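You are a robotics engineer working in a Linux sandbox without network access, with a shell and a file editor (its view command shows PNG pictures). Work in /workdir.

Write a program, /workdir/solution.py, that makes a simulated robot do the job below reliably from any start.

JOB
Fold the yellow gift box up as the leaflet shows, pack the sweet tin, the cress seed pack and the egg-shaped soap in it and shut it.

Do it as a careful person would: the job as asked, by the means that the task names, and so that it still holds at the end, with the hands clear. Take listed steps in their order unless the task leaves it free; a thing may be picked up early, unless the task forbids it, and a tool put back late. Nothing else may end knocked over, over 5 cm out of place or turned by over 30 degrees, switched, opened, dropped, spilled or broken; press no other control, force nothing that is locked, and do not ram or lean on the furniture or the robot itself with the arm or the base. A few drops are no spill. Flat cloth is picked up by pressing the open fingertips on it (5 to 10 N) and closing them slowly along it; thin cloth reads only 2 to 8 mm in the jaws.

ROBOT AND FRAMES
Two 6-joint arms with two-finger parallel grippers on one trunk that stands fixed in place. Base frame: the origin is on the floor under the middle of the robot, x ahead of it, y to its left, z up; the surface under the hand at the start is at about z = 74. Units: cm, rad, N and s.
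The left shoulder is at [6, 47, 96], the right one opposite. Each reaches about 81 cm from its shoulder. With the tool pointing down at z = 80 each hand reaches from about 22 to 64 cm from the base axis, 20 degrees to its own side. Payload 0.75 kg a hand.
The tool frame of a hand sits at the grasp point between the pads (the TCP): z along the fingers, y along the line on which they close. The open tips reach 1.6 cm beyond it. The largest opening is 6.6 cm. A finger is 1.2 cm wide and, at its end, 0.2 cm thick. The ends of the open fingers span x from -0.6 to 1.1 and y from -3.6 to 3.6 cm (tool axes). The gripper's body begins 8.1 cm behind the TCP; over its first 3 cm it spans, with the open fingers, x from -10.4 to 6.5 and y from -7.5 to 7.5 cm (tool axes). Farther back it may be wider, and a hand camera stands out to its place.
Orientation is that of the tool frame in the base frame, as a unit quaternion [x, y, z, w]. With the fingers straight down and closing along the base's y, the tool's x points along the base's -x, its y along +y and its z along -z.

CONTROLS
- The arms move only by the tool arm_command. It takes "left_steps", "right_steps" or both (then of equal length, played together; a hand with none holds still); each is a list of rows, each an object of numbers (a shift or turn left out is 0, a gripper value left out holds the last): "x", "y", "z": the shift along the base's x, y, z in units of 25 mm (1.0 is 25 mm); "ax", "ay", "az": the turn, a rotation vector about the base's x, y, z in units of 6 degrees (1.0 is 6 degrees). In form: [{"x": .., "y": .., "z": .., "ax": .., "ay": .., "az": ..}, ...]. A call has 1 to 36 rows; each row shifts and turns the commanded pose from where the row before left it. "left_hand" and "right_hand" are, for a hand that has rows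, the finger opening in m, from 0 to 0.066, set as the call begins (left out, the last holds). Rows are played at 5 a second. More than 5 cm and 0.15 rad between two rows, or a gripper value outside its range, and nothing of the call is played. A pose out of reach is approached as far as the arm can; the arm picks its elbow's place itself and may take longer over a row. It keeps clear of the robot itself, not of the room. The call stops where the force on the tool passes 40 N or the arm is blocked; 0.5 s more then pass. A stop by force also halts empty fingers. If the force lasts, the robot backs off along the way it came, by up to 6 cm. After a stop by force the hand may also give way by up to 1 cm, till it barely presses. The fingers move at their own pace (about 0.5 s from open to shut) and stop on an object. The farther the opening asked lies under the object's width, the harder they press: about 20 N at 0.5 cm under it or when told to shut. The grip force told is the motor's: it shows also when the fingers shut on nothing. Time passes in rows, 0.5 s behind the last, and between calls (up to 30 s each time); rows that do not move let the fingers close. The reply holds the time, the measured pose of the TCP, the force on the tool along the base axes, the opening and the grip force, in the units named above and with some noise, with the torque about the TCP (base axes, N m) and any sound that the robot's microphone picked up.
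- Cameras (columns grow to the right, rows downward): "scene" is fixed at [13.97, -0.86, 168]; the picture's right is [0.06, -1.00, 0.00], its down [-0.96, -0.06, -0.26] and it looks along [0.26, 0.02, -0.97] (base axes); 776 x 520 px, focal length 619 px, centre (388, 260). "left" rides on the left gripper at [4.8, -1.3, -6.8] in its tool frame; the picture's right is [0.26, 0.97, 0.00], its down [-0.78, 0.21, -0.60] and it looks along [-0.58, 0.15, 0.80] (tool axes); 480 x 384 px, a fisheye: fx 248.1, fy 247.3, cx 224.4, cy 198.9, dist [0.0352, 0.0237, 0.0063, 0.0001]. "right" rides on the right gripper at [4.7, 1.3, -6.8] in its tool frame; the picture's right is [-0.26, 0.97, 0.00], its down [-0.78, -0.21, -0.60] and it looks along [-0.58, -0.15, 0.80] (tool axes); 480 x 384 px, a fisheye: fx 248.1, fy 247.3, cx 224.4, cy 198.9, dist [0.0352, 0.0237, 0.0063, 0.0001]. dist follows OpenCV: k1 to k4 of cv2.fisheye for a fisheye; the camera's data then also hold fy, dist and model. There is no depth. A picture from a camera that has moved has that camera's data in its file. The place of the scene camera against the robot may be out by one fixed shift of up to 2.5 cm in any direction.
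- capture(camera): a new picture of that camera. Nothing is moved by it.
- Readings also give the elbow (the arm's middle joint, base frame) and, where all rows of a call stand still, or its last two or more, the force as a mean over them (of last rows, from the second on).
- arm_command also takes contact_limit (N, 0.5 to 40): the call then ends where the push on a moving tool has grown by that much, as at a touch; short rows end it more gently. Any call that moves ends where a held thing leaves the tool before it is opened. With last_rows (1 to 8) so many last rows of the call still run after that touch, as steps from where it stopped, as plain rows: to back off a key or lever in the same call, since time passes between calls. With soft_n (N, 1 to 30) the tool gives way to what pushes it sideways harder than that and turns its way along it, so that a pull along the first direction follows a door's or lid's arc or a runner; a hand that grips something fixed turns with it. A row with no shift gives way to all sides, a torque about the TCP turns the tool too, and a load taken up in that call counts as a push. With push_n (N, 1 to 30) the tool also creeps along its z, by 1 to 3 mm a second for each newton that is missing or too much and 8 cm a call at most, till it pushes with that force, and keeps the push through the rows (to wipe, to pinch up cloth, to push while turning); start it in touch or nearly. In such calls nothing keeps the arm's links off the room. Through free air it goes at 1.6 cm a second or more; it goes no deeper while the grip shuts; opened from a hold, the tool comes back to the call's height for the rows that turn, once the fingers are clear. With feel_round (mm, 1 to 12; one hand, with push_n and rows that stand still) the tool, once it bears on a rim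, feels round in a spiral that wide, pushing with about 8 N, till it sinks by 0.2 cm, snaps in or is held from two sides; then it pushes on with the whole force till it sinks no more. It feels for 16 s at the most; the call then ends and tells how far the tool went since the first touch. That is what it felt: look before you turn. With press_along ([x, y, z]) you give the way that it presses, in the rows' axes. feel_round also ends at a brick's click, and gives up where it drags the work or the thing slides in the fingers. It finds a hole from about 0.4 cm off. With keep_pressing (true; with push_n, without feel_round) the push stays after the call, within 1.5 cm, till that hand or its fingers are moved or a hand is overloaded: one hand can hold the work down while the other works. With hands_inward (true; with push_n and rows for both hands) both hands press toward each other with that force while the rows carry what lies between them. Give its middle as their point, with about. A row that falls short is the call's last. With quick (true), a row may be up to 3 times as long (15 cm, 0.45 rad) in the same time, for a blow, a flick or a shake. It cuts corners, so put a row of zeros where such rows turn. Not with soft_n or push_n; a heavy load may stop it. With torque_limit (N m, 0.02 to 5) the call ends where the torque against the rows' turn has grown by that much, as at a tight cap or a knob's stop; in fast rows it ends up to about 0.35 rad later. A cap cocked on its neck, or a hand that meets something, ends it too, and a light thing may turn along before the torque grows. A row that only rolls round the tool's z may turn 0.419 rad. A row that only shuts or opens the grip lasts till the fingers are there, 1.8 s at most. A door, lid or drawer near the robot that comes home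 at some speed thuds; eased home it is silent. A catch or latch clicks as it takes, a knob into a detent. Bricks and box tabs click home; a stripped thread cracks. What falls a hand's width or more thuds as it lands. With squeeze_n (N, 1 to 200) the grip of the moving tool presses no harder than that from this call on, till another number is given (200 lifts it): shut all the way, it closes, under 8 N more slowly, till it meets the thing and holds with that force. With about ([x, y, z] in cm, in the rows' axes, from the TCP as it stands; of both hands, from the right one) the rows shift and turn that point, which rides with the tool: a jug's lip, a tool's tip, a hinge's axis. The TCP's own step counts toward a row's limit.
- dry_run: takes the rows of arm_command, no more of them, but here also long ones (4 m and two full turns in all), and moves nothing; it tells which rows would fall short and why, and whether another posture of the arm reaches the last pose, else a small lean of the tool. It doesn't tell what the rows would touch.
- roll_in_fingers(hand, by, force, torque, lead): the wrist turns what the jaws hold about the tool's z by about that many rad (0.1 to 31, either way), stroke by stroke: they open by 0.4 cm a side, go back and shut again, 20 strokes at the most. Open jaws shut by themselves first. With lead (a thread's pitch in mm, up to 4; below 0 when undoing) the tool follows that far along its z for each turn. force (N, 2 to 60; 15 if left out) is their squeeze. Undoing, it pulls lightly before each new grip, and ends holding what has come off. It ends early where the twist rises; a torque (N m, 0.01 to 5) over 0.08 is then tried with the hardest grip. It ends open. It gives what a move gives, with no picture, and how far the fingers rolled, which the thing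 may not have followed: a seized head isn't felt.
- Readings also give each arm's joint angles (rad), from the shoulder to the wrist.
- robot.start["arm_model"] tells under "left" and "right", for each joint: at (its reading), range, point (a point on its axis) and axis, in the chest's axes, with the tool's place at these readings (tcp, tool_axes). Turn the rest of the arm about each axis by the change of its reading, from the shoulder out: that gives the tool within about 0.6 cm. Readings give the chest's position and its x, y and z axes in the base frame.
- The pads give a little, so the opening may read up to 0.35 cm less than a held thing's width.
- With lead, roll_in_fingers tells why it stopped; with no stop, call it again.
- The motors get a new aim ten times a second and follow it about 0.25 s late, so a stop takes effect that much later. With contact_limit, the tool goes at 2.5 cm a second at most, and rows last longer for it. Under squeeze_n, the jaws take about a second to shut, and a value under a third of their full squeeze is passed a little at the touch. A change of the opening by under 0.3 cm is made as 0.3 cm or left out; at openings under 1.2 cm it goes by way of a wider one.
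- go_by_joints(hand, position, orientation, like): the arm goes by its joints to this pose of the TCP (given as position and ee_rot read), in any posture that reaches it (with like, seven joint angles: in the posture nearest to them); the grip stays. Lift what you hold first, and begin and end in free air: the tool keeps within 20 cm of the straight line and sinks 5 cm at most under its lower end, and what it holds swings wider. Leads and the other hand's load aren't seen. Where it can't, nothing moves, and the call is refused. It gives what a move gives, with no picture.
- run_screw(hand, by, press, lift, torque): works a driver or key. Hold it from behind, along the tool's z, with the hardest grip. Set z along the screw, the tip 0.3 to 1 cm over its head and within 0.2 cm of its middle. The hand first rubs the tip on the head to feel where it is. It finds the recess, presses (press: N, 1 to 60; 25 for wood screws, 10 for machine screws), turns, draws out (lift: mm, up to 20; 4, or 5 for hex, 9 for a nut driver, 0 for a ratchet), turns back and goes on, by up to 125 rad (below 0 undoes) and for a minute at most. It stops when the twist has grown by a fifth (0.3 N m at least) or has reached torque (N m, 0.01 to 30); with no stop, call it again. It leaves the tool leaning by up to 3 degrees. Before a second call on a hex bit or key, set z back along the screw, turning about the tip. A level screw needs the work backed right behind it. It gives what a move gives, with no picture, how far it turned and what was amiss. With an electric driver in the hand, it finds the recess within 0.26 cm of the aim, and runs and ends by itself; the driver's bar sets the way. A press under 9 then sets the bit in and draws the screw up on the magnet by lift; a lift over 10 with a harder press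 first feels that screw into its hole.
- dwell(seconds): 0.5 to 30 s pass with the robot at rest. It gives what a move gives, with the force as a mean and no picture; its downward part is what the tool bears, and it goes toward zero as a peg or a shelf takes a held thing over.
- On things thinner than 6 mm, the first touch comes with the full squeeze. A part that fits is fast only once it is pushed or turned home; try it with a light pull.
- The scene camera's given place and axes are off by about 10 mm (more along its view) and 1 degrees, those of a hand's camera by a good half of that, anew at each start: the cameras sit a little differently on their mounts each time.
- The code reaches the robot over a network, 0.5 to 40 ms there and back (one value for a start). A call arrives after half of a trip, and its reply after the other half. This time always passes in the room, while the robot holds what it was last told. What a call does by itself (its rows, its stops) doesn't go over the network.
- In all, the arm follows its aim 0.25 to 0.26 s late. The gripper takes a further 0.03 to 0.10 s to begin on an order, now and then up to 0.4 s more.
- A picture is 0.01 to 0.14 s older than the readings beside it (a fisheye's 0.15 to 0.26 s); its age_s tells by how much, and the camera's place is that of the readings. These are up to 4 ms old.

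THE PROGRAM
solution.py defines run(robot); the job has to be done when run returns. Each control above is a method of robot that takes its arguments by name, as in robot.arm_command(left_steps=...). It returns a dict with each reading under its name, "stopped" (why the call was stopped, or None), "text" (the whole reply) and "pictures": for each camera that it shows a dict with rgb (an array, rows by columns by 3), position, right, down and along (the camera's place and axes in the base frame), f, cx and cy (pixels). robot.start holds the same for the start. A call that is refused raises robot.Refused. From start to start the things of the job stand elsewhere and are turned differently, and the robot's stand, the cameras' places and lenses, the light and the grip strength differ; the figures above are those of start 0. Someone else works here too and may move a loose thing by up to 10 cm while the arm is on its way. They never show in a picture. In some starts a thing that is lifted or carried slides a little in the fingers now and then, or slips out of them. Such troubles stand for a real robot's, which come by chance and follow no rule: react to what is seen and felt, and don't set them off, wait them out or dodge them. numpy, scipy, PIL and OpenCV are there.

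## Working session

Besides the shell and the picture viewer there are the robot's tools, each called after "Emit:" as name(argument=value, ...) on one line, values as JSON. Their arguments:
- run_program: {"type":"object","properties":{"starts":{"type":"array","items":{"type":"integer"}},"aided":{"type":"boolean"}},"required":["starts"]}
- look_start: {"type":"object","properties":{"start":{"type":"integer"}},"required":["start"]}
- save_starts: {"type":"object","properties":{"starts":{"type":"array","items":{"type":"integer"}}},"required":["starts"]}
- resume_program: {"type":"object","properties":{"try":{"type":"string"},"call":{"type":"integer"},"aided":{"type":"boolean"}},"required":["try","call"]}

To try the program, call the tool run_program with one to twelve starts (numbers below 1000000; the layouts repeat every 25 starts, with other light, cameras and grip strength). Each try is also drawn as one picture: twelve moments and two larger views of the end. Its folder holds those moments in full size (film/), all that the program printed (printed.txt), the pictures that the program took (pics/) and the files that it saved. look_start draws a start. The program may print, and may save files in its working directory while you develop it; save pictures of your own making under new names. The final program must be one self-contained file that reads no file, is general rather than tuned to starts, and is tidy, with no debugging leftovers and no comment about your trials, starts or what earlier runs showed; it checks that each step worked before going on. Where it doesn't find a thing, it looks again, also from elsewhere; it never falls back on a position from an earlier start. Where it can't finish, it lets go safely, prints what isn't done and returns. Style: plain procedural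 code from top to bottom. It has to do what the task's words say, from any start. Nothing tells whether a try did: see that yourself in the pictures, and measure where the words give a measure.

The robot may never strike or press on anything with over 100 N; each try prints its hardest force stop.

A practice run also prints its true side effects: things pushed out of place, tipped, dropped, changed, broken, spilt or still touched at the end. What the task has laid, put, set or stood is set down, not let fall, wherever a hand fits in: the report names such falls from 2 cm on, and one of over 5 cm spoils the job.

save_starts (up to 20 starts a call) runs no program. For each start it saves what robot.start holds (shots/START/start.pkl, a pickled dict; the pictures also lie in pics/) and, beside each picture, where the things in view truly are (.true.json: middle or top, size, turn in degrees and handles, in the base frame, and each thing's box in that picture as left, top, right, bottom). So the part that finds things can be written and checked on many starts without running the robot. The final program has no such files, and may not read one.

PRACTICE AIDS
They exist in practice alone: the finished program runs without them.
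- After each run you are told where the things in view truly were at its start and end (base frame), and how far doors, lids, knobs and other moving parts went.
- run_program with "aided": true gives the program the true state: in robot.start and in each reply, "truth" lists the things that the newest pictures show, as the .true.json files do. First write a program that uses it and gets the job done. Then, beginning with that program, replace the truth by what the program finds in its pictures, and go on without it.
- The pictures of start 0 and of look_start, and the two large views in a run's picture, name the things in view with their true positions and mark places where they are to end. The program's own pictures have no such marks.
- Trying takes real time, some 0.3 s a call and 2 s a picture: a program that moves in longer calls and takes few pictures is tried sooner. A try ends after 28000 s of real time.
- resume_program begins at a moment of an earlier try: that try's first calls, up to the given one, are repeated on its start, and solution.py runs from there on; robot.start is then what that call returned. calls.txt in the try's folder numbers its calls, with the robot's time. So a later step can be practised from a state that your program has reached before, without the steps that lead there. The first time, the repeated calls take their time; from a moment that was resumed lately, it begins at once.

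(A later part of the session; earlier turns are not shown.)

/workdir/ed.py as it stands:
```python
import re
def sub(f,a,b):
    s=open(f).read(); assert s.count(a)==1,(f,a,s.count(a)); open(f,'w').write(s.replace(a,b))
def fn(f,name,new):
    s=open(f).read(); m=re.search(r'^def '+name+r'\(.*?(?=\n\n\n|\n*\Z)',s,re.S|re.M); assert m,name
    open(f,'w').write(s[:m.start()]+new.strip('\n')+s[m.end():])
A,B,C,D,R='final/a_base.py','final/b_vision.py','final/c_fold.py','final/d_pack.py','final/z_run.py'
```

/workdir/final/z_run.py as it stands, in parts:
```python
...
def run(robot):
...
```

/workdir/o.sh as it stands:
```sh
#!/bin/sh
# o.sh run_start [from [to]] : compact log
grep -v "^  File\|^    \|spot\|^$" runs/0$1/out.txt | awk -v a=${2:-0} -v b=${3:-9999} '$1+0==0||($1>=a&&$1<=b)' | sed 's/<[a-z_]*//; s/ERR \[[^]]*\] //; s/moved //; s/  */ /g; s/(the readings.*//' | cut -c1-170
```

Emit:
run_program(starts=[1,2,25,28,29,31,32,33,34,36], aided=true)

```text
start 1: the program ran to its end; ended at 634 s after 351 calls; force stops 0; side effects: gift box front is still touched; gift box flap is still touched; picture: runs/054_start1/film.png
truly, at the start (base frame, cm): yellow gift box middle [29.3, -13.2, 74.1], turned -67.0 degrees; sweet tin middle [35.6, 13.5, 74.9], turned 12.0 degrees; yellow gift box inside top [29.7, -13.0, 74.2], turned -67.0 degrees; cress seed pack middle [32.6, 22.7, 74.9], turned -89.0 degrees; egg-shaped soap middle [43.2, -31.6, 74.9], turned -1.0 degrees; yellow gift box left lid wing middle [39.8, 1.7, 74.1], turned to 0.0 degrees (shut 90.0, open 0.0); yellow gift box left back ear middle [32.1, -0.5, 74.1], turned to 0.0 degrees (shut 90.0, open 0.0); yellow gift box left inner wall middle [22.8, 2.3, 74.1],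 turned to -0.0 degrees (shut 90.0, open 0.0); yellow gift box left wall top middle [23.8, -0.3, 74.1], turned to -0.0 degrees (shut 90.0, open 0.0); yellow gift box left outer wall middle [24.9, -2.9, 74.1], turned to -0.0 degrees (shut 90.0, open 0.0); yellow gift box lid middle [43.4, -7.2, 74.1], turned to -0.0 degrees (shut 90.0, open 0.0); yellow gift box back wall middle [36.4, -10.2, 74.1], turned to -0.0 degrees (shut 90.0, open 0.0); yellow gift box tuck flap middle [50.1, -4.4, 74.1], turned to -0.0 degrees (shut 90.0, open 0.0); yellow gift box left front ear middle [18.3, -6.4, 74.1], turned to -0.0 degrees (shut 90.0, open 0.0); yellow gift box right outer wall middle [33.7, -23.5, 74.1], turned to -0.0 degrees (shut 90.0, open 0.0); yellow gift box front wall middle [22.2, -16.2, 74.1], turned to 0.0 degrees (shut 90.0, open 0.0)
truly, at the end (base frame, cm): yellow gift box middle [38.1, -3.7, 74.8], turned -96.0 degrees; sweet tin middle [44.9, -46.5, 74.9], turned 16.0 degrees; yellow gift box inside top [38.5, -3.8, 74.9], turned -96.0 degrees; cress seed pack middle [53.9, -46.7, 74.9], turned -91.0 degrees; egg-shaped soap middle [35.6, -45.8, 74.9], turned 0.0 degrees; yellow gift box left inner wall middle [38.7, 4.4, 77.5], turned to 91.6 degrees (shut 90.0, open 0.0); yellow gift box left outer wall middle [38.7, 4.9, 77.4], turned to 89.5 degrees (shut 90.0, open 0.0); yellow gift box left front ear middle [35.8, 5.0, 76.8], turned to 89.4 degrees (shut 90.0, open 0.0); yellow gift box left wall top middle [38.4, 4.7, 80.0], turned to 87.5 degrees (shut 90.0, open 0.0); yellow gift box right front ear middle [34.0, -11.7, 76.8], turned to 89.4 degrees (shut 90.0, open 0.0); yellow gift box right wall top middle [36.5, -12.0, 79.9], turned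 to 94.2 degrees (shut 90.0, open 0.0); yellow gift box right inner wall middle [36.9, -11.7, 77.4], turned to 85.0 degrees (shut 90.0, open 0.0); yellow gift box right outer wall middle [36.8, -12.2, 77.4], turned to 89.5 degrees (shut 90.0, open 0.0); yellow gift box front wall middle [32.7, -3.1, 76.6], turned to 88.9 degrees (shut 90.0, open 0.0); yellow gift box left lid wing middle [42.9, 5.5, 85.7], turned to 0.3 degrees (shut 90.0, open 0.0); yellow gift box back wall middle [42.8, -4.2, 78.1], turned to 89.4 degrees (shut 90.0, open 0.0)
truly, parts that move: yellow gift box left lid wing turns from 90 (shut) to 0 (open) degrees: 0 at the start, 0 to 0.4 on the way, 0.3 at the end; yellow gift box left back ear turns from 90 (shut) to 0 (open) degrees: 0 at the start, 0 to 172 on the way, 89.4 at the end; yellow gift box left inner wall turns from 90 (shut) to 0 (open) degrees: -0 at the start, -0 to 121.1 on the way, 91.6 at the end; yellow gift box left wall top turns from 90 (shut) to 0 (open) degrees: -0 at the start, -0 to 103.3 on the way, 87.5 at the end; yellow gift box left outer wall turns from 90 (shut) to 0 (open) degrees: -0 at the start, -0 to 90.5 on the way, 89.5 at the end; yellow gift box lid turns from 90 (shut) to 0 (open) degrees: -0 at the start, -0 to 0.1 on the way, 0 at the end; yellow gift box back wall turns from 90 (shut) to 0 (open) degrees: -0 at the start, -0.1 to 92.6 on the way, 89.4 at the end; yellow gift box tuck flap turns from 90 (shut) to 0 (open) degrees: -0 at the start, -0 to -0 on the way, -0 at the end
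FAILED 351 RuntimeError("the right hand can't follow its path")

start 2: the program ran to its end; ended at 831 s after 451 calls; force stops 0; side effects: none; picture: runs/054_start2/film.png
truly, at the start (base frame, cm): yellow gift box middle [36.9, 15.9, 74.1], turned -91.0 degrees; sweet tin middle [52.0, 24.2, 75.1], turned -77.0 degrees; yellow gift box inside top [37.3, 15.9, 74.2], turned -91.0 degrees; cress seed pack middle [45.0, 33.0, 74.9], turned 53.0 degrees; egg-shaped soap middle [43.5, -16.5, 74.9], turned 101.0 degrees; yellow gift box left inner wall middle [37.2, 32.7, 74.1], turned to 0.0 degrees (shut 90.0, open 0.0); yellow gift box left wall top middle [37.1, 29.9, 74.1], turned to 0.0 degrees (shut 90.0, open 0.0); yellow gift box left outer wall middle [37.1, 27.1, 74.1], turned to 0.0 degrees (shut 90.0, open 0.0); yellow gift box left back ear middle [44.6, 26.3, 74.1], turned to 0.0 degrees (shut 90.0, open 0.0); yellow gift box left front ear middle [29.6, 26.5, 74.1], turned to -0.0 degrees (shut 90.0, open 0.0); yellow gift box left lid wing middle [52.5, 25.4, 74.1], turned to -0.0 degrees (shut 90.0, open 0.0); yellow gift box right inner wall middle [36.7, -0.9, 74.1], turned to -0.0 degrees (shut 90.0, open 0.0); yellow gift box right front ear middle [29.3, 5.4, 74.1], turned to -0.0 degrees (shut 90.0, open 0.0); yellow gift box right wall top middle [36.8, 1.9, 74.1], turned to -0.0 degrees (shut 90.0, open 0.0); yellow gift box right outer wall middle [36.8, 4.7, 74.1], turned to -0.0 degrees (shut 90.0, open 0.0); yellow gift box back wall middle [44.7, 15.8, 74.1], turned to -0.0 degrees (shut 90.0, open 0.0)
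truly, at the end (base frame, cm): yellow gift box middle [38.1, 7.3, 74.1], turned -94.0 degrees; yellow gift box inside top [38.5, 7.3, 74.2], turned -94.0 degrees; yellow gift box left wall top middle [38.7, 15.7, 79.3], turned to 89.7 degrees (shut 90.0, open 0.0); yellow gift box left outer wall middle [38.7, 15.9, 76.7], turned to 89.5 degrees (shut 90.0, open 0.0); yellow gift box left lid wing middle [38.6, 15.0, 77.2], turned to 92.5 degrees (shut 90.0, open 0.0); yellow gift box left inner wall middle [38.7, 15.4, 76.8], turned to 89.5 degrees (shut 90.0, open 0.0); yellow gift box lid middle [38.0, 7.3, 79.1], turned to 90.7 degrees (shut 90.0, open 0.0); yellow gift box front wall middle [32.9, 7.7, 76.7], turned to 89.0 degrees (shut 90.0, open 0.0); yellow gift box tuck flap middle [33.1, 7.7, 76.6], turned to 88.9 degrees (shut 90.0, open 0.0); yellow gift box back wall middle [43.1, 7.0, 76.7], turned to 91.4 degrees (shut 90.0, open 0.0)
truly, parts that move: yellow gift box left inner wall turns from 90 (shut) to 0 (open) degrees: 0 at the start, 0 to 120.8 on the way, 89.5 at the end; yellow gift box left wall top turns from 90 (shut) to 0 (open) degrees: 0 at the start, 0 to 103 on the way, 89.7 at the end; yellow gift box left outer wall turns from 90 (shut) to 0 (open) degrees: 0 at the start, 0 to 90.5 on the way, 89.5 at the end; yellow gift box left back ear turns from 90 (shut) to 0 (open) degrees: 0 at the start, 0 to 172 on the way, 89.4 at the end; yellow gift box left front ear turns from 90 (shut) to 0 (open) degrees: -0 at the start, -72.1 to 172 on the way, 89.4 at the end; yellow gift box left lid wing turns from 90 (shut) to 0 (open) degrees: -0 at the start, -0 to 172 on the way, 92.5 at the end; yellow gift box right inner wall turns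 from 90 (shut) to 0 (open) degrees: -0 at the start, -0 to 120 on the way, 88.3 at the end; yellow gift box right front ear turns from 90 (shut) to 0 (open) degrees: -0 at the start, -72.1 to 172 on the way, 89.4 at the end

start 25: the program ran to its end; ended at 880 s after 487 calls; force stops 0; side effects: none; picture: runs/054_start25/film.png
truly, at the start (base frame, cm): yellow gift box middle [33.7, -3.9, 74.1], turned -106.0 degrees; sweet tin middle [37.9, 23.8, 74.9], turned 141.0 degrees; yellow gift box inside top [34.1, -4.1, 74.2], turned -106.0 degrees; cress seed pack middle [28.9, 21.0, 74.9], turned 132.0 degrees; egg-shaped soap middle [56.7, -21.8, 74.9], turned 70.0 degrees; yellow gift box left inner wall middle [38.4, 12.2, 74.1], turned to -0.0 degrees (shut 90.0, open 0.0); yellow gift box left wall top middle [37.6, 9.5, 74.1], turned to -0.0 degrees (shut 90.0, open 0.0); yellow gift box left outer wall middle [36.8, 6.8, 74.1], turned to -0.0 degrees (shut 90.0, open 0.0); yellow gift box right outer wall middle [30.6, -14.7, 74.1], turned to -0.0 degrees (shut 90.0, open 0.0); yellow gift box right wall top middle [29.8, -17.4, 74.1], turned to -0.0 degrees (shut 90.0, open 0.0); yellow gift box left front ear middle [29.4, 8.3, 74.1], turned to -0.0 degrees (shut 90.0, open 0.0); yellow gift box right back ear middle [38.0, -16.2, 74.1], turned to 0.0 degrees (shut 90.0, open 0.0); yellow gift box left back ear middle [43.9, 4.1, 74.1], turned to 0.0 degrees (shut 90.0, open 0.0); yellow gift box right inner wall middle [29.0, -20.1, 74.1], turned to -0.0 degrees (shut 90.0, open 0.0); yellow gift box right front ear middle [23.5, -11.9, 74.1], turned to -0.0 degrees (shut 90.0, open 0.0); yellow gift box back wall middle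 [41.1, -6.1, 74.1], turned to -0.0 degrees (shut 90.0, open 0.0)
truly, at the end (base frame, cm): yellow gift box inside top [37.4, 7.3, 74.2], turned -93.0 degrees; yellow gift box left wall top middle [37.4, 15.7, 79.3], turned to 95.3 degrees (shut 90.0, open 0.0); yellow gift box left outer wall middle [37.4, 15.9, 76.7], turned to 89.5 degrees (shut 90.0, open 0.0); yellow gift box left lid wing middle [37.3, 15.0, 77.2], turned to 90.2 degrees (shut 90.0, open 0.0); yellow gift box left inner wall middle [37.4, 15.4, 76.7], turned to 83.9 degrees (shut 90.0, open 0.0); yellow gift box lid middle [37.0, 7.3, 79.1], turned to 90.5 degrees (shut 90.0, open 0.0); yellow gift box front wall middle [31.8, 7.6, 76.7], turned to 89.1 degrees (shut 90.0, open 0.0); yellow gift box tuck flap middle [32.0, 7.6, 76.7], turned to 89.0 degrees (shut 90.0, open 0.0); yellow gift box back wall middle [42.0, 7.0, 76.7], turned to 91.3 degrees (shut 90.0, open 0.0)
truly, parts that move: yellow gift box left inner wall turns from 90 (shut) to 0 (open) degrees: -0 at the start, -0 to 108.6 on the way, 83.9 at the end; yellow gift box left wall top turns from 90 (shut) to 0 (open) degrees: -0 at the start, -0 to 103.8 on the way, 95.3 at the end; yellow gift box left outer wall turns from 90 (shut) to 0 (open) degrees: -0 at the start, -0 to 90.5 on the way, 89.5 at the end; yellow gift box right outer wall turns from 90 (shut) to 0 (open) degrees: -0 at the start, -1.1 to 90.5 on the way, 89.5 at the end; yellow gift box right wall top turns from 90 (shut) to 0 (open) degrees: -0 at the start, -0.1 to 103.9 on the way, 89.8 at the end; yellow gift box left front ear turns from 90 (shut) to 0 (open) degrees: -0 at the start, -64.7 to 172 on the way, 89.4 at the end; yellow gift box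 right back ear turns from 90 (shut) to 0 (open) degrees: 0 at the start, -5.3 to 172 on the way, 89.5 at the end; yellow gift box left back ear turns from 90 (shut) to 0 (open) degrees: 0 at the start, 0 to 172 on the way, 89.4 at the end

start 28: the program ran to its end; ended at 815 s after 448 calls; force stops 0; side effects: none; picture: runs/054_start28/film.png
truly, at the start (base frame, cm): yellow gift box middle [36.8, 3.4, 74.1], turned -74.0 degrees; sweet tin middle [30.5, 25.8, 74.9], turned -1.0 degrees; yellow gift box inside top [37.1, 3.5, 74.2], turned -74.0 degrees; cress seed pack middle [45.8, 24.7, 74.9], turned -149.0 degrees; egg-shaped soap middle [54.6, -20.3, 74.9], turned -89.0 degrees; yellow gift box right front ear middle [32.3, -8.8, 74.1], turned to -0.0 degrees (shut 90.0, open 0.0); yellow gift box right wall top middle [40.5, -10.2, 74.1], turned to -0.0 degrees (shut 90.0, open 0.0); yellow gift box right outer wall middle [39.8, -7.4, 74.1], turned to -0.0 degrees (shut 90.0, open 0.0); yellow gift box right inner wall middle [41.3, -12.8, 74.1], turned to -0.0 degrees (shut 90.0, open 0.0); yellow gift box front wall middle [29.4, 1.3, 74.1], turned to 0.0 degrees (shut 90.0, open 0.0); yellow gift box right back ear middle [46.8, -4.8, 74.1], turned to 0.0 degrees (shut 90.0, open 0.0); yellow gift box left back ear middle [41.2, 15.5, 74.1], turned to 0.0 degrees (shut 90.0, open 0.0); yellow gift box left inner wall middle [32.2, 19.5, 74.1], turned to -0.0 degrees (shut 90.0, open 0.0); yellow gift box left lid wing middle [49.0, 16.8, 74.1], turned to 0.0 degrees (shut 90.0, open 0.0); yellow gift box left wall top middle [33.0, 16.9, 74.1], turned to -0.0 degrees (shut 90.0, open 0.0); yellow gift box left outer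 wall middle [33.7, 14.1, 74.1], turned to -0.0 degrees (shut 90.0, open 0.0)
truly, at the end (base frame, cm): yellow gift box middle [38.4, 7.6, 74.1], turned -95.0 degrees; yellow gift box inside top [38.8, 7.6, 74.2], turned -95.0 degrees; yellow gift box left wall top middle [39.1, 16.0, 79.3], turned to 88.1 degrees (shut 90.0, open 0.0); yellow gift box left outer wall middle [39.2, 16.2, 76.7], turned to 89.5 degrees (shut 90.0, open 0.0); yellow gift box left lid wing middle [39.0, 15.3, 77.2], turned to 90.8 degrees (shut 90.0, open 0.0); yellow gift box left inner wall middle [39.1, 15.7, 76.8], turned to 91.1 degrees (shut 90.0, open 0.0); yellow gift box lid middle [38.4, 7.6, 79.1], turned to 90.9 degrees (shut 90.0, open 0.0); yellow gift box front wall middle [33.3, 8.1, 76.7], turned to 89.1 degrees (shut 90.0, open 0.0); yellow gift box tuck flap middle [33.5, 8.1, 76.6], turned to 88.6 degrees (shut 90.0, open 0.0); yellow gift box back wall middle [43.4, 7.2, 76.7], turned to 91.3 degrees (shut 90.0, open 0.0)
truly, parts that move: yellow gift box right front ear turns from 90 (shut) to 0 (open) degrees: -0 at the start, -73.7 to 172 on the way, 89.4 at the end; yellow gift box right wall top turns from 90 (shut) to 0 (open) degrees: -0 at the start, -0 to 103.5 on the way, 89.2 at the end; yellow gift box right outer wall turns from 90 (shut) to 0 (open) degrees: -0 at the start, -0 to 90.5 on the way, 89.5 at the end; yellow gift box right inner wall turns from 90 (shut) to 0 (open) degrees: -0 at the start, -0 to 116.1 on the way, 90 at the end; yellow gift box front wall turns from 90 (shut) to 0 (open) degrees: 0 at the start, 0 to 165.4 on the way, 89.1 at the end; yellow gift box right back ear turns from 90 (shut) to 0 (open) degrees: 0 at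 the start, -5.6 to 172 on the way, 89.5 at the end; yellow gift box left back ear turns from 90 (shut) to 0 (open) degrees: 0 at the start, 0 to 172.1 on the way, 89.4 at the end; yellow gift box left inner wall turns from 90 (shut) to 0 (open) degrees: -0 at the start, -0 to 122.1 on the way, 91.1 at the end

start 29: the program ran to its end; ended at 597 s after 336 calls; force stops 0; side effects: gift box right side is still touched; gift box right inner is still touched; gift box left side is still touched; gift box left inner is still touched; picture: runs/054_start29/film.png
truly, at the start (base frame, cm): yellow gift box middle [36.5, 2.5, 74.1], turned -95.0 degrees; sweet tin middle [57.5, 12.4, 75.1], turned 88.0 degrees; yellow gift box inside top [36.9, 2.5, 74.2], turned -95.0 degrees; cress seed pack middle [33.0, 27.1, 74.9], turned 175.0 degrees; egg-shaped soap middle [40.4, -23.4, 74.9], turned 108.0 degrees; yellow gift box right outer wall middle [35.6, -8.7, 74.1], turned to -0.0 degrees (shut 90.0, open 0.0); yellow gift box right wall top middle [35.4, -11.5, 74.1], turned to -0.0 degrees (shut 90.0, open 0.0); yellow gift box right front ear middle [28.1, -7.4, 74.1], turned to -0.0 degrees (shut 90.0, open 0.0); yellow gift box right inner wall middle [35.1, -14.2, 74.1], turned to -0.0 degrees (shut 90.0, open 0.0); yellow gift box left inner wall middle [37.9, 19.2, 74.1], turned to 0.0 degrees (shut 90.0, open 0.0); yellow gift box right back ear middle [43.1, -8.6, 74.1], turned to 0.0 degrees (shut 90.0, open 0.0); yellow gift box left wall top middle [37.6, 16.5, 74.1], turned to 0.0 degrees (shut 90.0, open 0.0); yellow gift box left outer wall middle [37.4, 13.7, 74.1], turned to 0.0 degrees (shut 90.0, open 0.0); yellow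 gift box front wall middle [28.9, 3.1, 74.1], turned to -0.0 degrees (shut 90.0, open 0.0); yellow gift box left front ear middle [29.8, 13.6, 74.1], turned to -0.0 degrees (shut 90.0, open 0.0); yellow gift box back wall middle [44.2, 1.9, 74.1], turned to -0.0 degrees (shut 90.0, open 0.0)
truly, at the end (base frame, cm): yellow gift box middle [38.0, -3.7, 74.5], turned -96.0 degrees; sweet tin middle [44.1, -46.5, 74.9], turned 88.0 degrees; yellow gift box inside top [38.4, -3.8, 74.6], turned -96.0 degrees; cress seed pack middle [53.1, -45.8, 74.9], turned 150.0 degrees; egg-shaped soap middle [35.4, -46.5, 74.9], turned 29.0 degrees; yellow gift box left inner wall middle [38.7, 4.3, 77.5], turned to 103.0 degrees (shut 90.0, open 0.0); yellow gift box left outer wall middle [38.8, 4.7, 77.4], turned to 90.5 degrees (shut 90.0, open 0.0); yellow gift box left front ear middle [35.8, 4.8, 77.2], turned to 90.0 degrees (shut 90.0, open 0.0); yellow gift box right front ear middle [34.1, -11.8, 76.7], turned to 90.0 degrees (shut 90.0, open 0.0); yellow gift box left wall top middle [38.7, 4.4, 80.0], turned to 77.5 degrees (shut 90.0, open 0.0); yellow gift box right wall top middle [37.0, -12.1, 79.3], turned to 94.9 degrees (shut 90.0, open 0.0); yellow gift box right inner wall middle [37.1, -11.8, 76.8], turned to 85.7 degrees (shut 90.0, open 0.0); yellow gift box right outer wall middle [37.0, -12.3, 76.8], turned to 90.5 degrees (shut 90.0, open 0.0); yellow gift box left back ear middle [41.7, 4.2, 77.3], turned to 90.0 degrees (shut 90.0, open 0.0); yellow gift box right back ear middle [40.0, -12.4, 76.7], turned to 90.0 degrees (shut 90.0, open 0.0); yellow gift box front wall middle [32.7, -3.2, 76.9], turned to 87.5 degrees (shut 90.0, open 0.0)
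truly, parts that move: yellow gift box right outer wall turns from 90 (shut) to 0 (open) degrees: -0 at the start, -0.4 to 90.5 on the way, 90.5 at the end; yellow gift box right wall top turns from 90 (shut) to 0 (open) degrees: -0 at the start, -0 to 103.8 on the way, 94.9 at the end; yellow gift box right front ear turns from 90 (shut) to 0 (open) degrees: -0 at the start, -59.9 to 172 on the way, 90 at the end; yellow gift box right inner wall turns from 90 (shut) to 0 (open) degrees: -0 at the start, -0 to 117.6 on the way, 85.7 at the end; yellow gift box left inner wall turns from 90 (shut) to 0 (open) degrees: 0 at the start, 0 to 121.3 on the way, 103 at the end; yellow gift box right back ear turns from 90 (shut) to 0 (open) degrees: 0 at the start, -6.1 to 172 on the way, 90 at the end; yellow gift box left wall top turns from 90 (shut) to 0 (open) degrees: 0 at the start, 0 to 103.3 on the way, 77.5 at the end; yellow gift box left outer wall turns from 90 (shut) to 0 (open) degrees: 0 at the start, 0 to 90.6 on the way, 90.5 at the end
FAILED 336 RuntimeError("the left wall's tab didn't click home")

start 31: the program ran to its end; ended at 871 s after 465 calls; force stops 0; side effects: none; picture: runs/054_start31/film.png
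truly, at the start (base frame, cm): yellow gift box middle [34.4, 0.9, 74.1], turned -111.0 degrees; sweet tin middle [43.0, 28.6, 74.9], turned -25.0 degrees; yellow gift box inside top [34.8, 0.8, 74.2], turned -111.0 degrees; cress seed pack middle [28.2, 26.5, 74.9], turned 125.0 degrees; egg-shaped soap middle [57.8, -23.5, 74.9], turned 62.0 degrees; yellow gift box right outer wall middle [30.4, -9.5, 74.1], turned to -0.0 degrees (shut 90.0, open 0.0); yellow gift box right back ear middle [37.6, -11.6, 74.1], turned to 0.0 degrees (shut 90.0, open 0.0); yellow gift box right wall top middle [29.4, -12.2, 74.1], turned to -0.0 degrees (shut 90.0, open 0.0); yellow gift box back wall middle [41.6, -1.9, 74.1], turned to -0.0 degrees (shut 90.0, open 0.0); yellow gift box right inner wall middle [28.4, -14.8, 74.1], turned to -0.0 degrees (shut 90.0, open 0.0); yellow gift box right front ear middle [23.6, -6.2, 74.1], turned to -0.0 degrees (shut 90.0, open 0.0); yellow gift box right lid wing middle [45.3, -13.7, 74.1], turned to 0.0 degrees (shut 90.0, open 0.0); yellow gift box front wall middle [27.3, 3.7, 74.1], turned to 0.0 degrees (shut 90.0, open 0.0); yellow gift box lid middle [48.7, -4.6, 74.1], turned to -0.0 degrees (shut 90.0, open 0.0); yellow gift box left inner wall middle [40.4, 16.6, 74.1], turned to -0.0 degrees (shut 90.0, open 0.0); yellow gift box left back ear middle [45.2, 8.0, 74.1], turned to 0.0 degrees (shut 90.0, open 0.0)
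truly, at the end (base frame, cm): yellow gift box middle [37.3, 7.6, 74.1], turned -94.0 degrees; yellow gift box inside top [37.7, 7.6, 74.2], turned -94.0 degrees; yellow gift box left wall top middle [37.9, 16.0, 79.3], turned to 92.2 degrees (shut 90.0, open 0.0); yellow gift box left outer wall middle [37.9, 16.2, 76.7], turned to 89.5 degrees (shut 90.0, open 0.0); yellow gift box left lid wing middle [37.8, 15.4, 77.2], turned to 90.5 degrees (shut 90.0, open 0.0); yellow gift box left inner wall middle [37.9, 15.7, 76.8], turned to 87.0 degrees (shut 90.0, open 0.0); yellow gift box lid middle [37.3, 7.6, 79.1], turned to 91.0 degrees (shut 90.0, open 0.0); yellow gift box front wall middle [32.2, 8.0, 76.7], turned to 89.2 degrees (shut 90.0, open 0.0); yellow gift box tuck flap middle [32.4, 8.0, 76.6], turned to 88.5 degrees (shut 90.0, open 0.0); yellow gift box back wall middle [42.4, 7.3, 76.7], turned to 91.2 degrees (shut 90.0, open 0.0)
truly, parts that move: yellow gift box right outer wall turns from 90 (shut) to 0 (open) degrees: -0 at the start, -0 to 90.5 on the way, 89.5 at the end; yellow gift box right back ear turns from 90 (shut) to 0 (open) degrees: 0 at the start, -5.9 to 172 on the way, 89.5 at the end; yellow gift box right wall top turns from 90 (shut) to 0 (open) degrees: -0 at the start, -0 to 103.4 on the way, 93.4 at the end; yellow gift box back wall turns from 90 (shut) to 0 (open) degrees: -0 at the start, -0 to 92.8 on the way, 91.2 at the end; yellow gift box right inner wall turns from 90 (shut) to 0 (open) degrees: -0 at the start, -0 to 119.1 on the way, 85.8 at the end; yellow gift box right front ear turns from 90 (shut) to 0 (open) degrees: -0 at the start, -70.6 to 172 on the way, 89.4 at the end; yellow gift box right lid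 wing turns from 90 (shut) to 0 (open) degrees: 0 at the start, 0 to 172 on the way, 93.7 at the end; yellow gift box front wall turns from 90 (shut) to 0 (open) degrees: 0 at the start, 0 to 164.2 on the way, 89.2 at the end

start 32: the program ran to its end; ended at 841 s after 466 calls; force stops 0; side effects: none; picture: runs/054_start32/film.png
truly, at the start (base frame, cm): yellow gift box middle [36.1, -10.5, 74.1], turned -76.0 degrees; sweet tin middle [33.4, 15.4, 74.9], turned -123.0 degrees; yellow gift box inside top [36.5, -10.4, 74.2], turned -76.0 degrees; cress seed pack middle [45.2, 14.4, 74.9], turned -173.0 degrees; egg-shaped soap middle [48.3, -29.2, 74.9], turned -86.0 degrees; yellow gift box left inner wall middle [32.2, 5.8, 74.1], turned to -0.0 degrees (shut 90.0, open 0.0); yellow gift box right inner wall middle [40.1, -26.8, 74.1], turned to -0.0 degrees (shut 90.0, open 0.0); yellow gift box right wall top middle [39.5, -24.1, 74.1], turned to -0.0 degrees (shut 90.0, open 0.0); yellow gift box left wall top middle [32.8, 3.1, 74.1], turned to -0.0 degrees (shut 90.0, open 0.0); yellow gift box right outer wall middle [38.8, -21.4, 74.1], turned to -0.0 degrees (shut 90.0, open 0.0); yellow gift box left outer wall middle [33.5, 0.4, 74.1], turned to -0.0 degrees (shut 90.0, open 0.0); yellow gift box left back ear middle [41.0, 1.5, 74.1], turned to 0.0 degrees (shut 90.0, open 0.0); yellow gift box right back ear middle [46.0, -19.0, 74.1], turned to 0.0 degrees (shut 90.0, open 0.0); yellow gift box right front ear middle [31.3, -22.5, 74.1], turned to -0.0 degrees (shut 90.0, open 0.0); yellow gift box left front ear middle [26.3, -2.0, 74.1], turned to -0.0 degrees (shut 90.0, open 0.0); yellow gift box left lid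 wing middle [48.9, 2.6, 74.1], turned to 0.0 degrees (shut 90.0, open 0.0)
truly, at the end (base frame, cm): yellow gift box inside top [38.0, 6.9, 74.2], turned -95.0 degrees; yellow gift box left wall top middle [38.4, 15.3, 79.3], turned to 88.2 degrees (shut 90.0, open 0.0); yellow gift box left outer wall middle [38.5, 15.5, 76.7], turned to 89.5 degrees (shut 90.0, open 0.0); yellow gift box left inner wall middle [38.4, 15.0, 76.8], turned to 91.0 degrees (shut 90.0, open 0.0); yellow gift box lid middle [37.6, 6.9, 79.1], turned to 90.9 degrees (shut 90.0, open 0.0); yellow gift box front wall middle [32.5, 7.4, 76.7], turned to 89.1 degrees (shut 90.0, open 0.0); yellow gift box tuck flap middle [32.7, 7.4, 76.6], turned to 88.7 degrees (shut 90.0, open 0.0); yellow gift box back wall middle [42.7, 6.4, 76.7], turned to 91.3 degrees (shut 90.0, open 0.0)
truly, parts that move: yellow gift box left inner wall turns from 90 (shut) to 0 (open) degrees: -0 at the start, -0 to 116.3 on the way, 91 at the end; yellow gift box right inner wall turns from 90 (shut) to 0 (open) degrees: -0 at the start, -0 to 120.6 on the way, 89.4 at the end; yellow gift box right wall top turns from 90 (shut) to 0 (open) degrees: -0 at the start, -0 to 103.8 on the way, 89.8 at the end; yellow gift box left wall top turns from 90 (shut) to 0 (open) degrees: -0 at the start, -0 to 103.9 on the way, 88.2 at the end; yellow gift box right outer wall turns from 90 (shut) to 0 (open) degrees: -0 at the start, -0 to 90.5 on the way, 89.5 at the end; yellow gift box left outer wall turns from 90 (shut) to 0 (open) degrees: -0 at the start, -0 to 90.5 on the way, 89.5 at the end; yellow gift box left back ear turns from 90 (shut) to 0 (open) degrees: 0 at the start, 0 to 172 on the way, 89.4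 at the end; yellow gift box right back ear turns from 90 (shut) to 0 (open) degrees: 0 at the start, -6 to 172 on the way, 89.5 at the end

start 33: the program ran to its end; ended at 839 s after 459 calls; force stops 0; side effects: none; picture: runs/054_start33/film.png
truly, at the start (base frame, cm): yellow gift box middle [35.3, 16.0, 74.1], turned -99.0 degrees; sweet tin middle [48.5, 30.7, 74.9], turned -40.0 degrees; yellow gift box inside top [35.7, 15.9, 74.2], turned -99.0 degrees; cress seed pack middle [59.2, 16.3, 75.1], turned -26.0 degrees; egg-shaped soap middle [48.4, -20.7, 74.9], turned -11.0 degrees; yellow gift box right inner wall middle [32.7, -0.6, 74.1], turned to -0.0 degrees (shut 90.0, open 0.0); yellow gift box right wall top middle [33.1, 2.1, 74.1], turned to -0.0 degrees (shut 90.0, open 0.0); yellow gift box right outer wall middle [33.6, 4.9, 74.1], turned to -0.0 degrees (shut 90.0, open 0.0); yellow gift box right front ear middle [26.2, 6.8, 74.1], turned to -0.0 degrees (shut 90.0, open 0.0); yellow gift box left inner wall middle [38.0, 32.6, 74.1], turned to 0.0 degrees (shut 90.0, open 0.0); yellow gift box left wall top middle [37.6, 29.8, 74.1], turned to 0.0 degrees (shut 90.0, open 0.0); yellow gift box right back ear middle [41.1, 4.4, 74.1], turned to 0.0 degrees (shut 90.0, open 0.0); yellow gift box left outer wall middle [37.1, 27.0, 74.1], turned to -0.0 degrees (shut 90.0, open 0.0); yellow gift box left back ear middle [44.4, 25.2, 74.1], turned to 0.0 degrees (shut 90.0, open 0.0); yellow gift box left front ear middle [29.6, 27.6, 74.1], turned to -0.0 degrees (shut 90.0, open 0.0); yellow gift box front wall middle [27.8, 17.2, 74.1], turned to 0.0 degrees (shut 90.0, open 0.0)
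truly, at the end (base frame, cm): yellow gift box middle [37.8, 7.6, 74.1], turned -96.0 degrees; yellow gift box inside top [38.2, 7.5, 74.2], turned -96.0 degrees; yellow gift box left wall top middle [38.6, 15.9, 79.3], turned to 92.7 degrees (shut 90.0, open 0.0); yellow gift box left outer wall middle [38.7, 16.1, 76.7], turned to 89.5 degrees (shut 90.0, open 0.0); yellow gift box left lid wing middle [38.5, 15.2, 77.2], turned to 92.1 degrees (shut 90.0, open 0.0); yellow gift box left inner wall middle [38.6, 15.6, 76.7], turned to 86.5 degrees (shut 90.0, open 0.0); yellow gift box lid middle [37.8, 7.6, 79.1], turned to 91.0 degrees (shut 90.0, open 0.0); yellow gift box front wall middle [32.7, 8.1, 76.7], turned to 89.2 degrees (shut 90.0, open 0.0); yellow gift box tuck flap middle [32.9, 8.0, 76.6], turned to 88.5 degrees (shut 90.0, open 0.0); yellow gift box back wall middle [42.9, 7.1, 76.7], turned to 91.3 degrees (shut 90.0, open 0.0)
truly, parts that move: yellow gift box right inner wall turns from 90 (shut) to 0 (open) degrees: -0 at the start, -0 to 109.6 on the way, 84.3 at the end; yellow gift box right wall top turns from 90 (shut) to 0 (open) degrees: -0 at the start, -0.1 to 103.2 on the way, 94.9 at the end; yellow gift box right outer wall turns from 90 (shut) to 0 (open) degrees: -0 at the start, -0 to 90.6 on the way, 89.5 at the end; yellow gift box right front ear turns from 90 (shut) to 0 (open) degrees: -0 at the start, -56.4 to 172 on the way, 89.5 at the end; yellow gift box left inner wall turns from 90 (shut) to 0 (open) degrees: 0 at the start, 0 to 122.9 on the way, 86.5 at the end; yellow gift box left wall top turns from 90 (shut) to 0 (open) degrees: 0 at the start, 0 to 103.5 on the way, 92.7 at the end; yellow gift box right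 back ear turns from 90 (shut) to 0 (open) degrees: 0 at the start, -5.4 to 172 on the way, 89.5 at the end; yellow gift box left outer wall turns from 90 (shut) to 0 (open) degrees: -0 at the start, -0 to 90.5 on the way, 89.5 at the end

start 34: the program ran to its end; ended at 829 s after 452 calls; force stops 0; side effects: none; picture: runs/054_start34/film.png
truly, at the start (base frame, cm): yellow gift box middle [30.5, 6.6, 74.1], turned -111.0 degrees; sweet tin middle [34.5, 32.0, 74.9], turned -173.0 degrees; yellow gift box inside top [30.9, 6.5, 74.2], turned -111.0 degrees; cress seed pack middle [48.3, 27.0, 74.9], turned 29.0 degrees; egg-shaped soap middle [45.6, -19.0, 74.9], turned 93.0 degrees; yellow gift box right back ear middle [33.7, -5.9, 74.1], turned to 0.0 degrees (shut 90.0, open 0.0); yellow gift box right lid wing middle [41.4, -8.0, 74.1], turned to 0.0 degrees (shut 90.0, open 0.0); yellow gift box right outer wall middle [26.4, -3.8, 74.1], turned to -0.0 degrees (shut 90.0, open 0.0); yellow gift box right wall top middle [25.4, -6.4, 74.1], turned to -0.0 degrees (shut 90.0, open 0.0); yellow gift box right inner wall middle [24.4, -9.0, 74.1], turned to -0.0 degrees (shut 90.0, open 0.0); yellow gift box back wall middle [37.7, 3.8, 74.1], turned to -0.0 degrees (shut 90.0, open 0.0); yellow gift box left inner wall middle [36.7, 22.3, 74.1], turned to -0.0 degrees (shut 90.0, open 0.0); yellow gift box lid middle [44.8, 1.1, 74.1], turned to -0.0 degrees (shut 90.0, open 0.0); yellow gift box left wall top middle [35.7, 19.7, 74.1], turned to -0.0 degrees (shut 90.0, open 0.0); yellow gift box right front ear middle [19.7, -0.4, 74.1], turned to -0.0 degrees (shut 90.0, open 0.0); yellow gift box left outer wall middle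 [34.6, 17.1, 74.1], turned to -0.0 degrees (shut 90.0, open 0.0)
truly, at the end (base frame, cm): yellow gift box inside top [38.0, 7.2, 74.2], turned -95.0 degrees; yellow gift box left wall top middle [38.3, 15.6, 79.3], turned to 90.5 degrees (shut 90.0, open 0.0); yellow gift box left outer wall middle [38.3, 15.8, 76.7], turned to 89.5 degrees (shut 90.0, open 0.0); yellow gift box left lid wing middle [38.2, 15.0, 77.2], turned to 90.4 degrees (shut 90.0, open 0.0); yellow gift box left inner wall middle [38.3, 15.3, 76.8], turned to 88.7 degrees (shut 90.0, open 0.0); yellow gift box lid middle [37.6, 7.2, 79.1], turned to 90.6 degrees (shut 90.0, open 0.0); yellow gift box front wall middle [32.5, 7.7, 76.7], turned to 89.1 degrees (shut 90.0, open 0.0); yellow gift box tuck flap middle [32.7, 7.7, 76.7], turned to 89.0 degrees (shut 90.0, open 0.0); yellow gift box back wall middle [42.6, 6.8, 76.7], turned to 91.4 degrees (shut 90.0, open 0.0)
truly, parts that move: yellow gift box right back ear turns from 90 (shut) to 0 (open) degrees: 0 at the start, -6.3 to 172 on the way, 89.7 at the end; yellow gift box right lid wing turns from 90 (shut) to 0 (open) degrees: 0 at the start, 0 to 172 on the way, 90.6 at the end; yellow gift box right outer wall turns from 90 (shut) to 0 (open) degrees: -0 at the start, -0.1 to 90.5 on the way, 89.5 at the end; yellow gift box right wall top turns from 90 (shut) to 0 (open) degrees: -0 at the start, -0 to 103.8 on the way, 94.8 at the end; yellow gift box right inner wall turns from 90 (shut) to 0 (open) degrees: -0 at the start, -0 to 108.4 on the way, 84.4 at the end; yellow gift box back wall turns from 90 (shut) to 0 (open) degrees: -0 at the start, -0.1 to 91.6 on the way, 91.4 at the end; yellow gift box left inner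 wall turns from 90 (shut) to 0 (open) degrees: -0 at the start, -0 to 118.7 on the way, 88.7 at the end; yellow gift box lid turns from 90 (shut) to 0 (open) degrees: -0 at the start, -2 to 91 on the way, 90.6 at the end

start 36: the program ran to its end; ended at 839 s after 445 calls; force stops 0; side effects: none; picture: runs/054_start36/film.png
truly, at the start (base frame, cm): yellow gift box middle [36.7, 4.0, 74.1], turned -99.0 degrees; sweet tin middle [34.6, 25.3, 75.1], turned -84.0 degrees; yellow gift box inside top [37.1, 3.9, 74.2], turned -99.0 degrees; cress seed pack middle [55.3, 23.4, 74.9], turned 135.0 degrees; egg-shaped soap middle [52.3, -29.9, 74.9], turned -110.0 degrees; yellow gift box left inner wall middle [39.2, 20.6, 74.1], turned to -0.0 degrees (shut 90.0, open 0.0); yellow gift box left wall top middle [38.8, 17.9, 74.1], turned to -0.0 degrees (shut 90.0, open 0.0); yellow gift box left outer wall middle [38.4, 15.1, 74.1], turned to -0.0 degrees (shut 90.0, open 0.0); yellow gift box left front ear middle [30.8, 15.6, 74.1], turned to -0.0 degrees (shut 90.0, open 0.0); yellow gift box left back ear middle [45.7, 13.3, 74.1], turned to 0.0 degrees (shut 90.0, open 0.0); yellow gift box front wall middle [29.1, 5.2, 74.1], turned to 0.0 degrees (shut 90.0, open 0.0); yellow gift box back wall middle [44.3, 2.9, 74.1], turned to -0.0 degrees (shut 90.0, open 0.0); yellow gift box left lid wing middle [53.4, 11.3, 74.1], turned to 0.0 degrees (shut 90.0, open 0.0); yellow gift box right inner wall middle [34.2, -12.6, 74.1], turned to -0.0 degrees (shut 90.0, open 0.0); yellow gift box right wall top middle [34.6, -9.9, 74.1], turned to -0.0 degrees (shut 90.0, open 0.0); yellow gift box right outer wall middle [35.0, -7.1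, 74.1], turned to -0.0 degrees (shut 90.0, open 0.0)
truly, at the end (base frame, cm): yellow gift box middle [37.2, 8.1, 74.1], turned -94.0 degrees; yellow gift box inside top [37.6, 8.1, 74.2], turned -94.0 degrees; yellow gift box left wall top middle [37.8, 16.5, 79.3], turned to 92.9 degrees (shut 90.0, open 0.0); yellow gift box left outer wall middle [37.8, 16.7, 76.7], turned to 89.5 degrees (shut 90.0, open 0.0); yellow gift box left lid wing middle [37.7, 15.8, 77.2], turned to 91.0 degrees (shut 90.0, open 0.0); yellow gift box left inner wall middle [37.8, 16.2, 76.7], turned to 86.3 degrees (shut 90.0, open 0.0); yellow gift box lid middle [37.2, 8.1, 79.1], turned to 90.9 degrees (shut 90.0, open 0.0); yellow gift box front wall middle [32.1, 8.5, 76.7], turned to 89.1 degrees (shut 90.0, open 0.0); yellow gift box tuck flap middle [32.3, 8.5, 76.6], turned to 88.6 degrees (shut 90.0, open 0.0); yellow gift box back wall middle [42.3, 7.8, 76.7], turned to 91.3 degrees (shut 90.0, open 0.0)
truly, parts that move: yellow gift box left inner wall turns from 90 (shut) to 0 (open) degrees: -0 at the start, -0 to 120.7 on the way, 86.3 at the end; yellow gift box left wall top turns from 90 (shut) to 0 (open) degrees: -0 at the start, -0 to 103.6 on the way, 92.9 at the end; yellow gift box left outer wall turns from 90 (shut) to 0 (open) degrees: -0 at the start, -0 to 90.5 on the way, 89.5 at the end; yellow gift box left front ear turns from 90 (shut) to 0 (open) degrees: -0 at the start, -73.6 to 172 on the way, 89.4 at the end; yellow gift box left back ear turns from 90 (shut) to 0 (open) degrees: 0 at the start, 0 to 172 on the way, 89.4 at the end; yellow gift box front wall turns from 90 (shut) to 0 (open) degrees: 0 at the start, 0 to 165.3 on the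 way, 89.1 at the end; yellow gift box back wall turns from 90 (shut) to 0 (open) degrees: -0 at the start, -0.2 to 92.2 on the way, 91.3 at the end; yellow gift box left lid wing turns from 90 (shut) to 0 (open) degrees: 0 at the start, 0 to 172 on the way, 91 at the end
```

```bash
cd /workdir
./o.sh 54_start1 315 400 | cut -c1-260; echo; ./o.sh 54_start29 275 400; for s in 1 2 25 28 29 31 32 33 34 36; do echo -n "$s: "; grep " lag \|grip_back_ear\|see_lid\|overfold\|>>\|squeezed 0.[01]" runs/054_start$s/out.txt | sed 's/^[0-9]* //; s/grip_back_ear.*tilt 0/L/; s/pinch grip_back_ear[<a-z_]*/P/; s/lag pry_/p/; s/lag grip/g/; s/see_lid.*\]/lid/; s/heard: //' | cut -c1-30 | tr -d ' ' | tr '\n' ' '; echo; done
```

```text
315 bear slide_box 1 [ 8.83 -2.49 3.47] [ 8.82 -2.45 3.44]
318 slide_box [535, 535] at [38. -3.4] -95 [ 0. -0.4 0.2] tilt 0 seenF89
340 >> ['heard: click']
343 >> ['right hand out of reach, approached as far as the arm can: row 4 (row 4: the arm would meet the other arm; short by 2.2 cm and 0.0 rad)']
344 >> ['right hand out of reach, approached as far as the arm can: row 1 (row 1: the arm would meet the other arm; short by 3.4 cm and 0.035 rad)']
345 >> ['right hand out of reach, approached as far as the arm can: row 1 (row 1: the arm would meet the other arm; short by 3.5 cm and 0.035 rad)']
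346 >> ['right hand out of reach, approached as far as the arm can: row 1 (row 1: the arm would meet the other arm; short by 3.6 cm and 0.035 rad)']
347 >> ['right hand out of reach, approached as far as the arm can: row 1 (row 1: the arm would meet the other arm; short by 3.4 cm and 0.035 rad)']
348 >> ['right hand out of reach, approached as far as the arm can: row 1 (row 1: the arm would meet the other arm; short by 3.6 cm and 0.035 rad)']
351 END liw=92 low=90 lwt=88 riw=85 widths 2.99 3.04
351 Traceback (most recent call last):
RuntimeError: the right hand can't follow its path

278 fold_ear [545, 545] at [39. -1.] -102 [ 0.1 -0. -0.7] tilt 0 lfe=94 seenF89
281 bear slide_box 2 [ 8.4 -2.16 3.86] [ 8.56 -2.2 3.43]
284 slide_box [535, 535] at [37.9 -3.1] -95 [-0.1 -0.1 0.4] tilt 0 seenF91
336 END lbe=90 lfe=90 liw=103 low=90 lwt=78 riw=86 rwt=95 widths 0.82 0.55
336 Traceback (most recent call last):
RuntimeError: the left wall's tab didn't click home
1: hold_blank<L hold_blank<L hold_blank<L p0.3 L g0.2 P0.0 p0.3 L g0.1 P0.0 p0.3 Lrbe=36 g0.1 P0.09 overfold-21.0164 >>['click'] squeezed0.1 >>['click'] >>['righthandoutofreach >>['righthandoutofreach >>['righthandoutofreach >>['righthandoutofreach >>['righthandoutofreach >>['righthandoutofreach 
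2: hold_blank<L hold_blank<L hold_blank<L p0.3 Lrbe=34 g0.2 P0.09 overfold-21.0164 >>['click'] >>['click'] lid1 lid88llw=92lid=91 
25: hold_blank<L hold_blank<L hold_blank<L p0.2 L g1.0 p0.2 L g0.9 p0.3 Lrbe=34 g0.2 P0.08 overfold-18.0163 >>['click'] >>['click'] >>['stoppedinrow10(righ lid0 lid86llw=90lid=90tuck=89 
28: hold_blank<L hold_blank<L hold_blank<L p0.3 Lrbe=35 g0.1 P0.07 overfold-21.0163 >>['click'] >>['click'] lid-1 lid89B=91llw=91lid=91tuck 
29: hold_blank<L hold_blank<L hold_blank<L p0.2 Lrbe=36 g0.1 P0.07 overfold-18.0162 >>['stoppedinrow1(right >>['click'] 
31: hold_blank<L hold_blank<L hold_blank<L p0.3 L g0.2 P0.0 p0.3 Lrbe=35 g0.1 P0.08 overfold-18.0164 >>['click'] >>['click'] lid0 lid88B=91llw=90lid=91tuck 
32: hold_blank<L hold_blank<L hold_blank<L p0.3 L g1.0 p0.3 Lrbe=34 g0.1 P0.1 overfold-18.0160 >>['stoppedinrow1(right >>['click'] >>['stoppedinrow1(left >>['click'] lid1 lid87llw=91lid=91tuck=89 
33: >>["lefthandoutofreach, hold_blank<L hold_blank<L hold_blank<L p0.3 L g1.0 p0.4 Lrbe=5 g0.5 P0.09 overfold-18.0161 >>['click'] >>['click'] >>['stoppedinrow2(right lid0 lid87llw=92lid=91tuck=88 
34: hold_blank<L hold_blank<L hold_blank<L p0.3 Lrbe=5 g0.4 P0.12 overfold-21.0165 >>['click'] >>['click'] >>['stoppedinrow2(right lid-1 lid88B=91llw=90lid=91tuck 
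36: hold_blank<L hold_blank<L hold_blank<L p0.3 Lrbe=36 g0.1 P0.06 overfold-21.0165 >>['click'] >>['click'] >>['stoppedinrow3(right lid1 lid89llw=91lid=91tuck=89 
```

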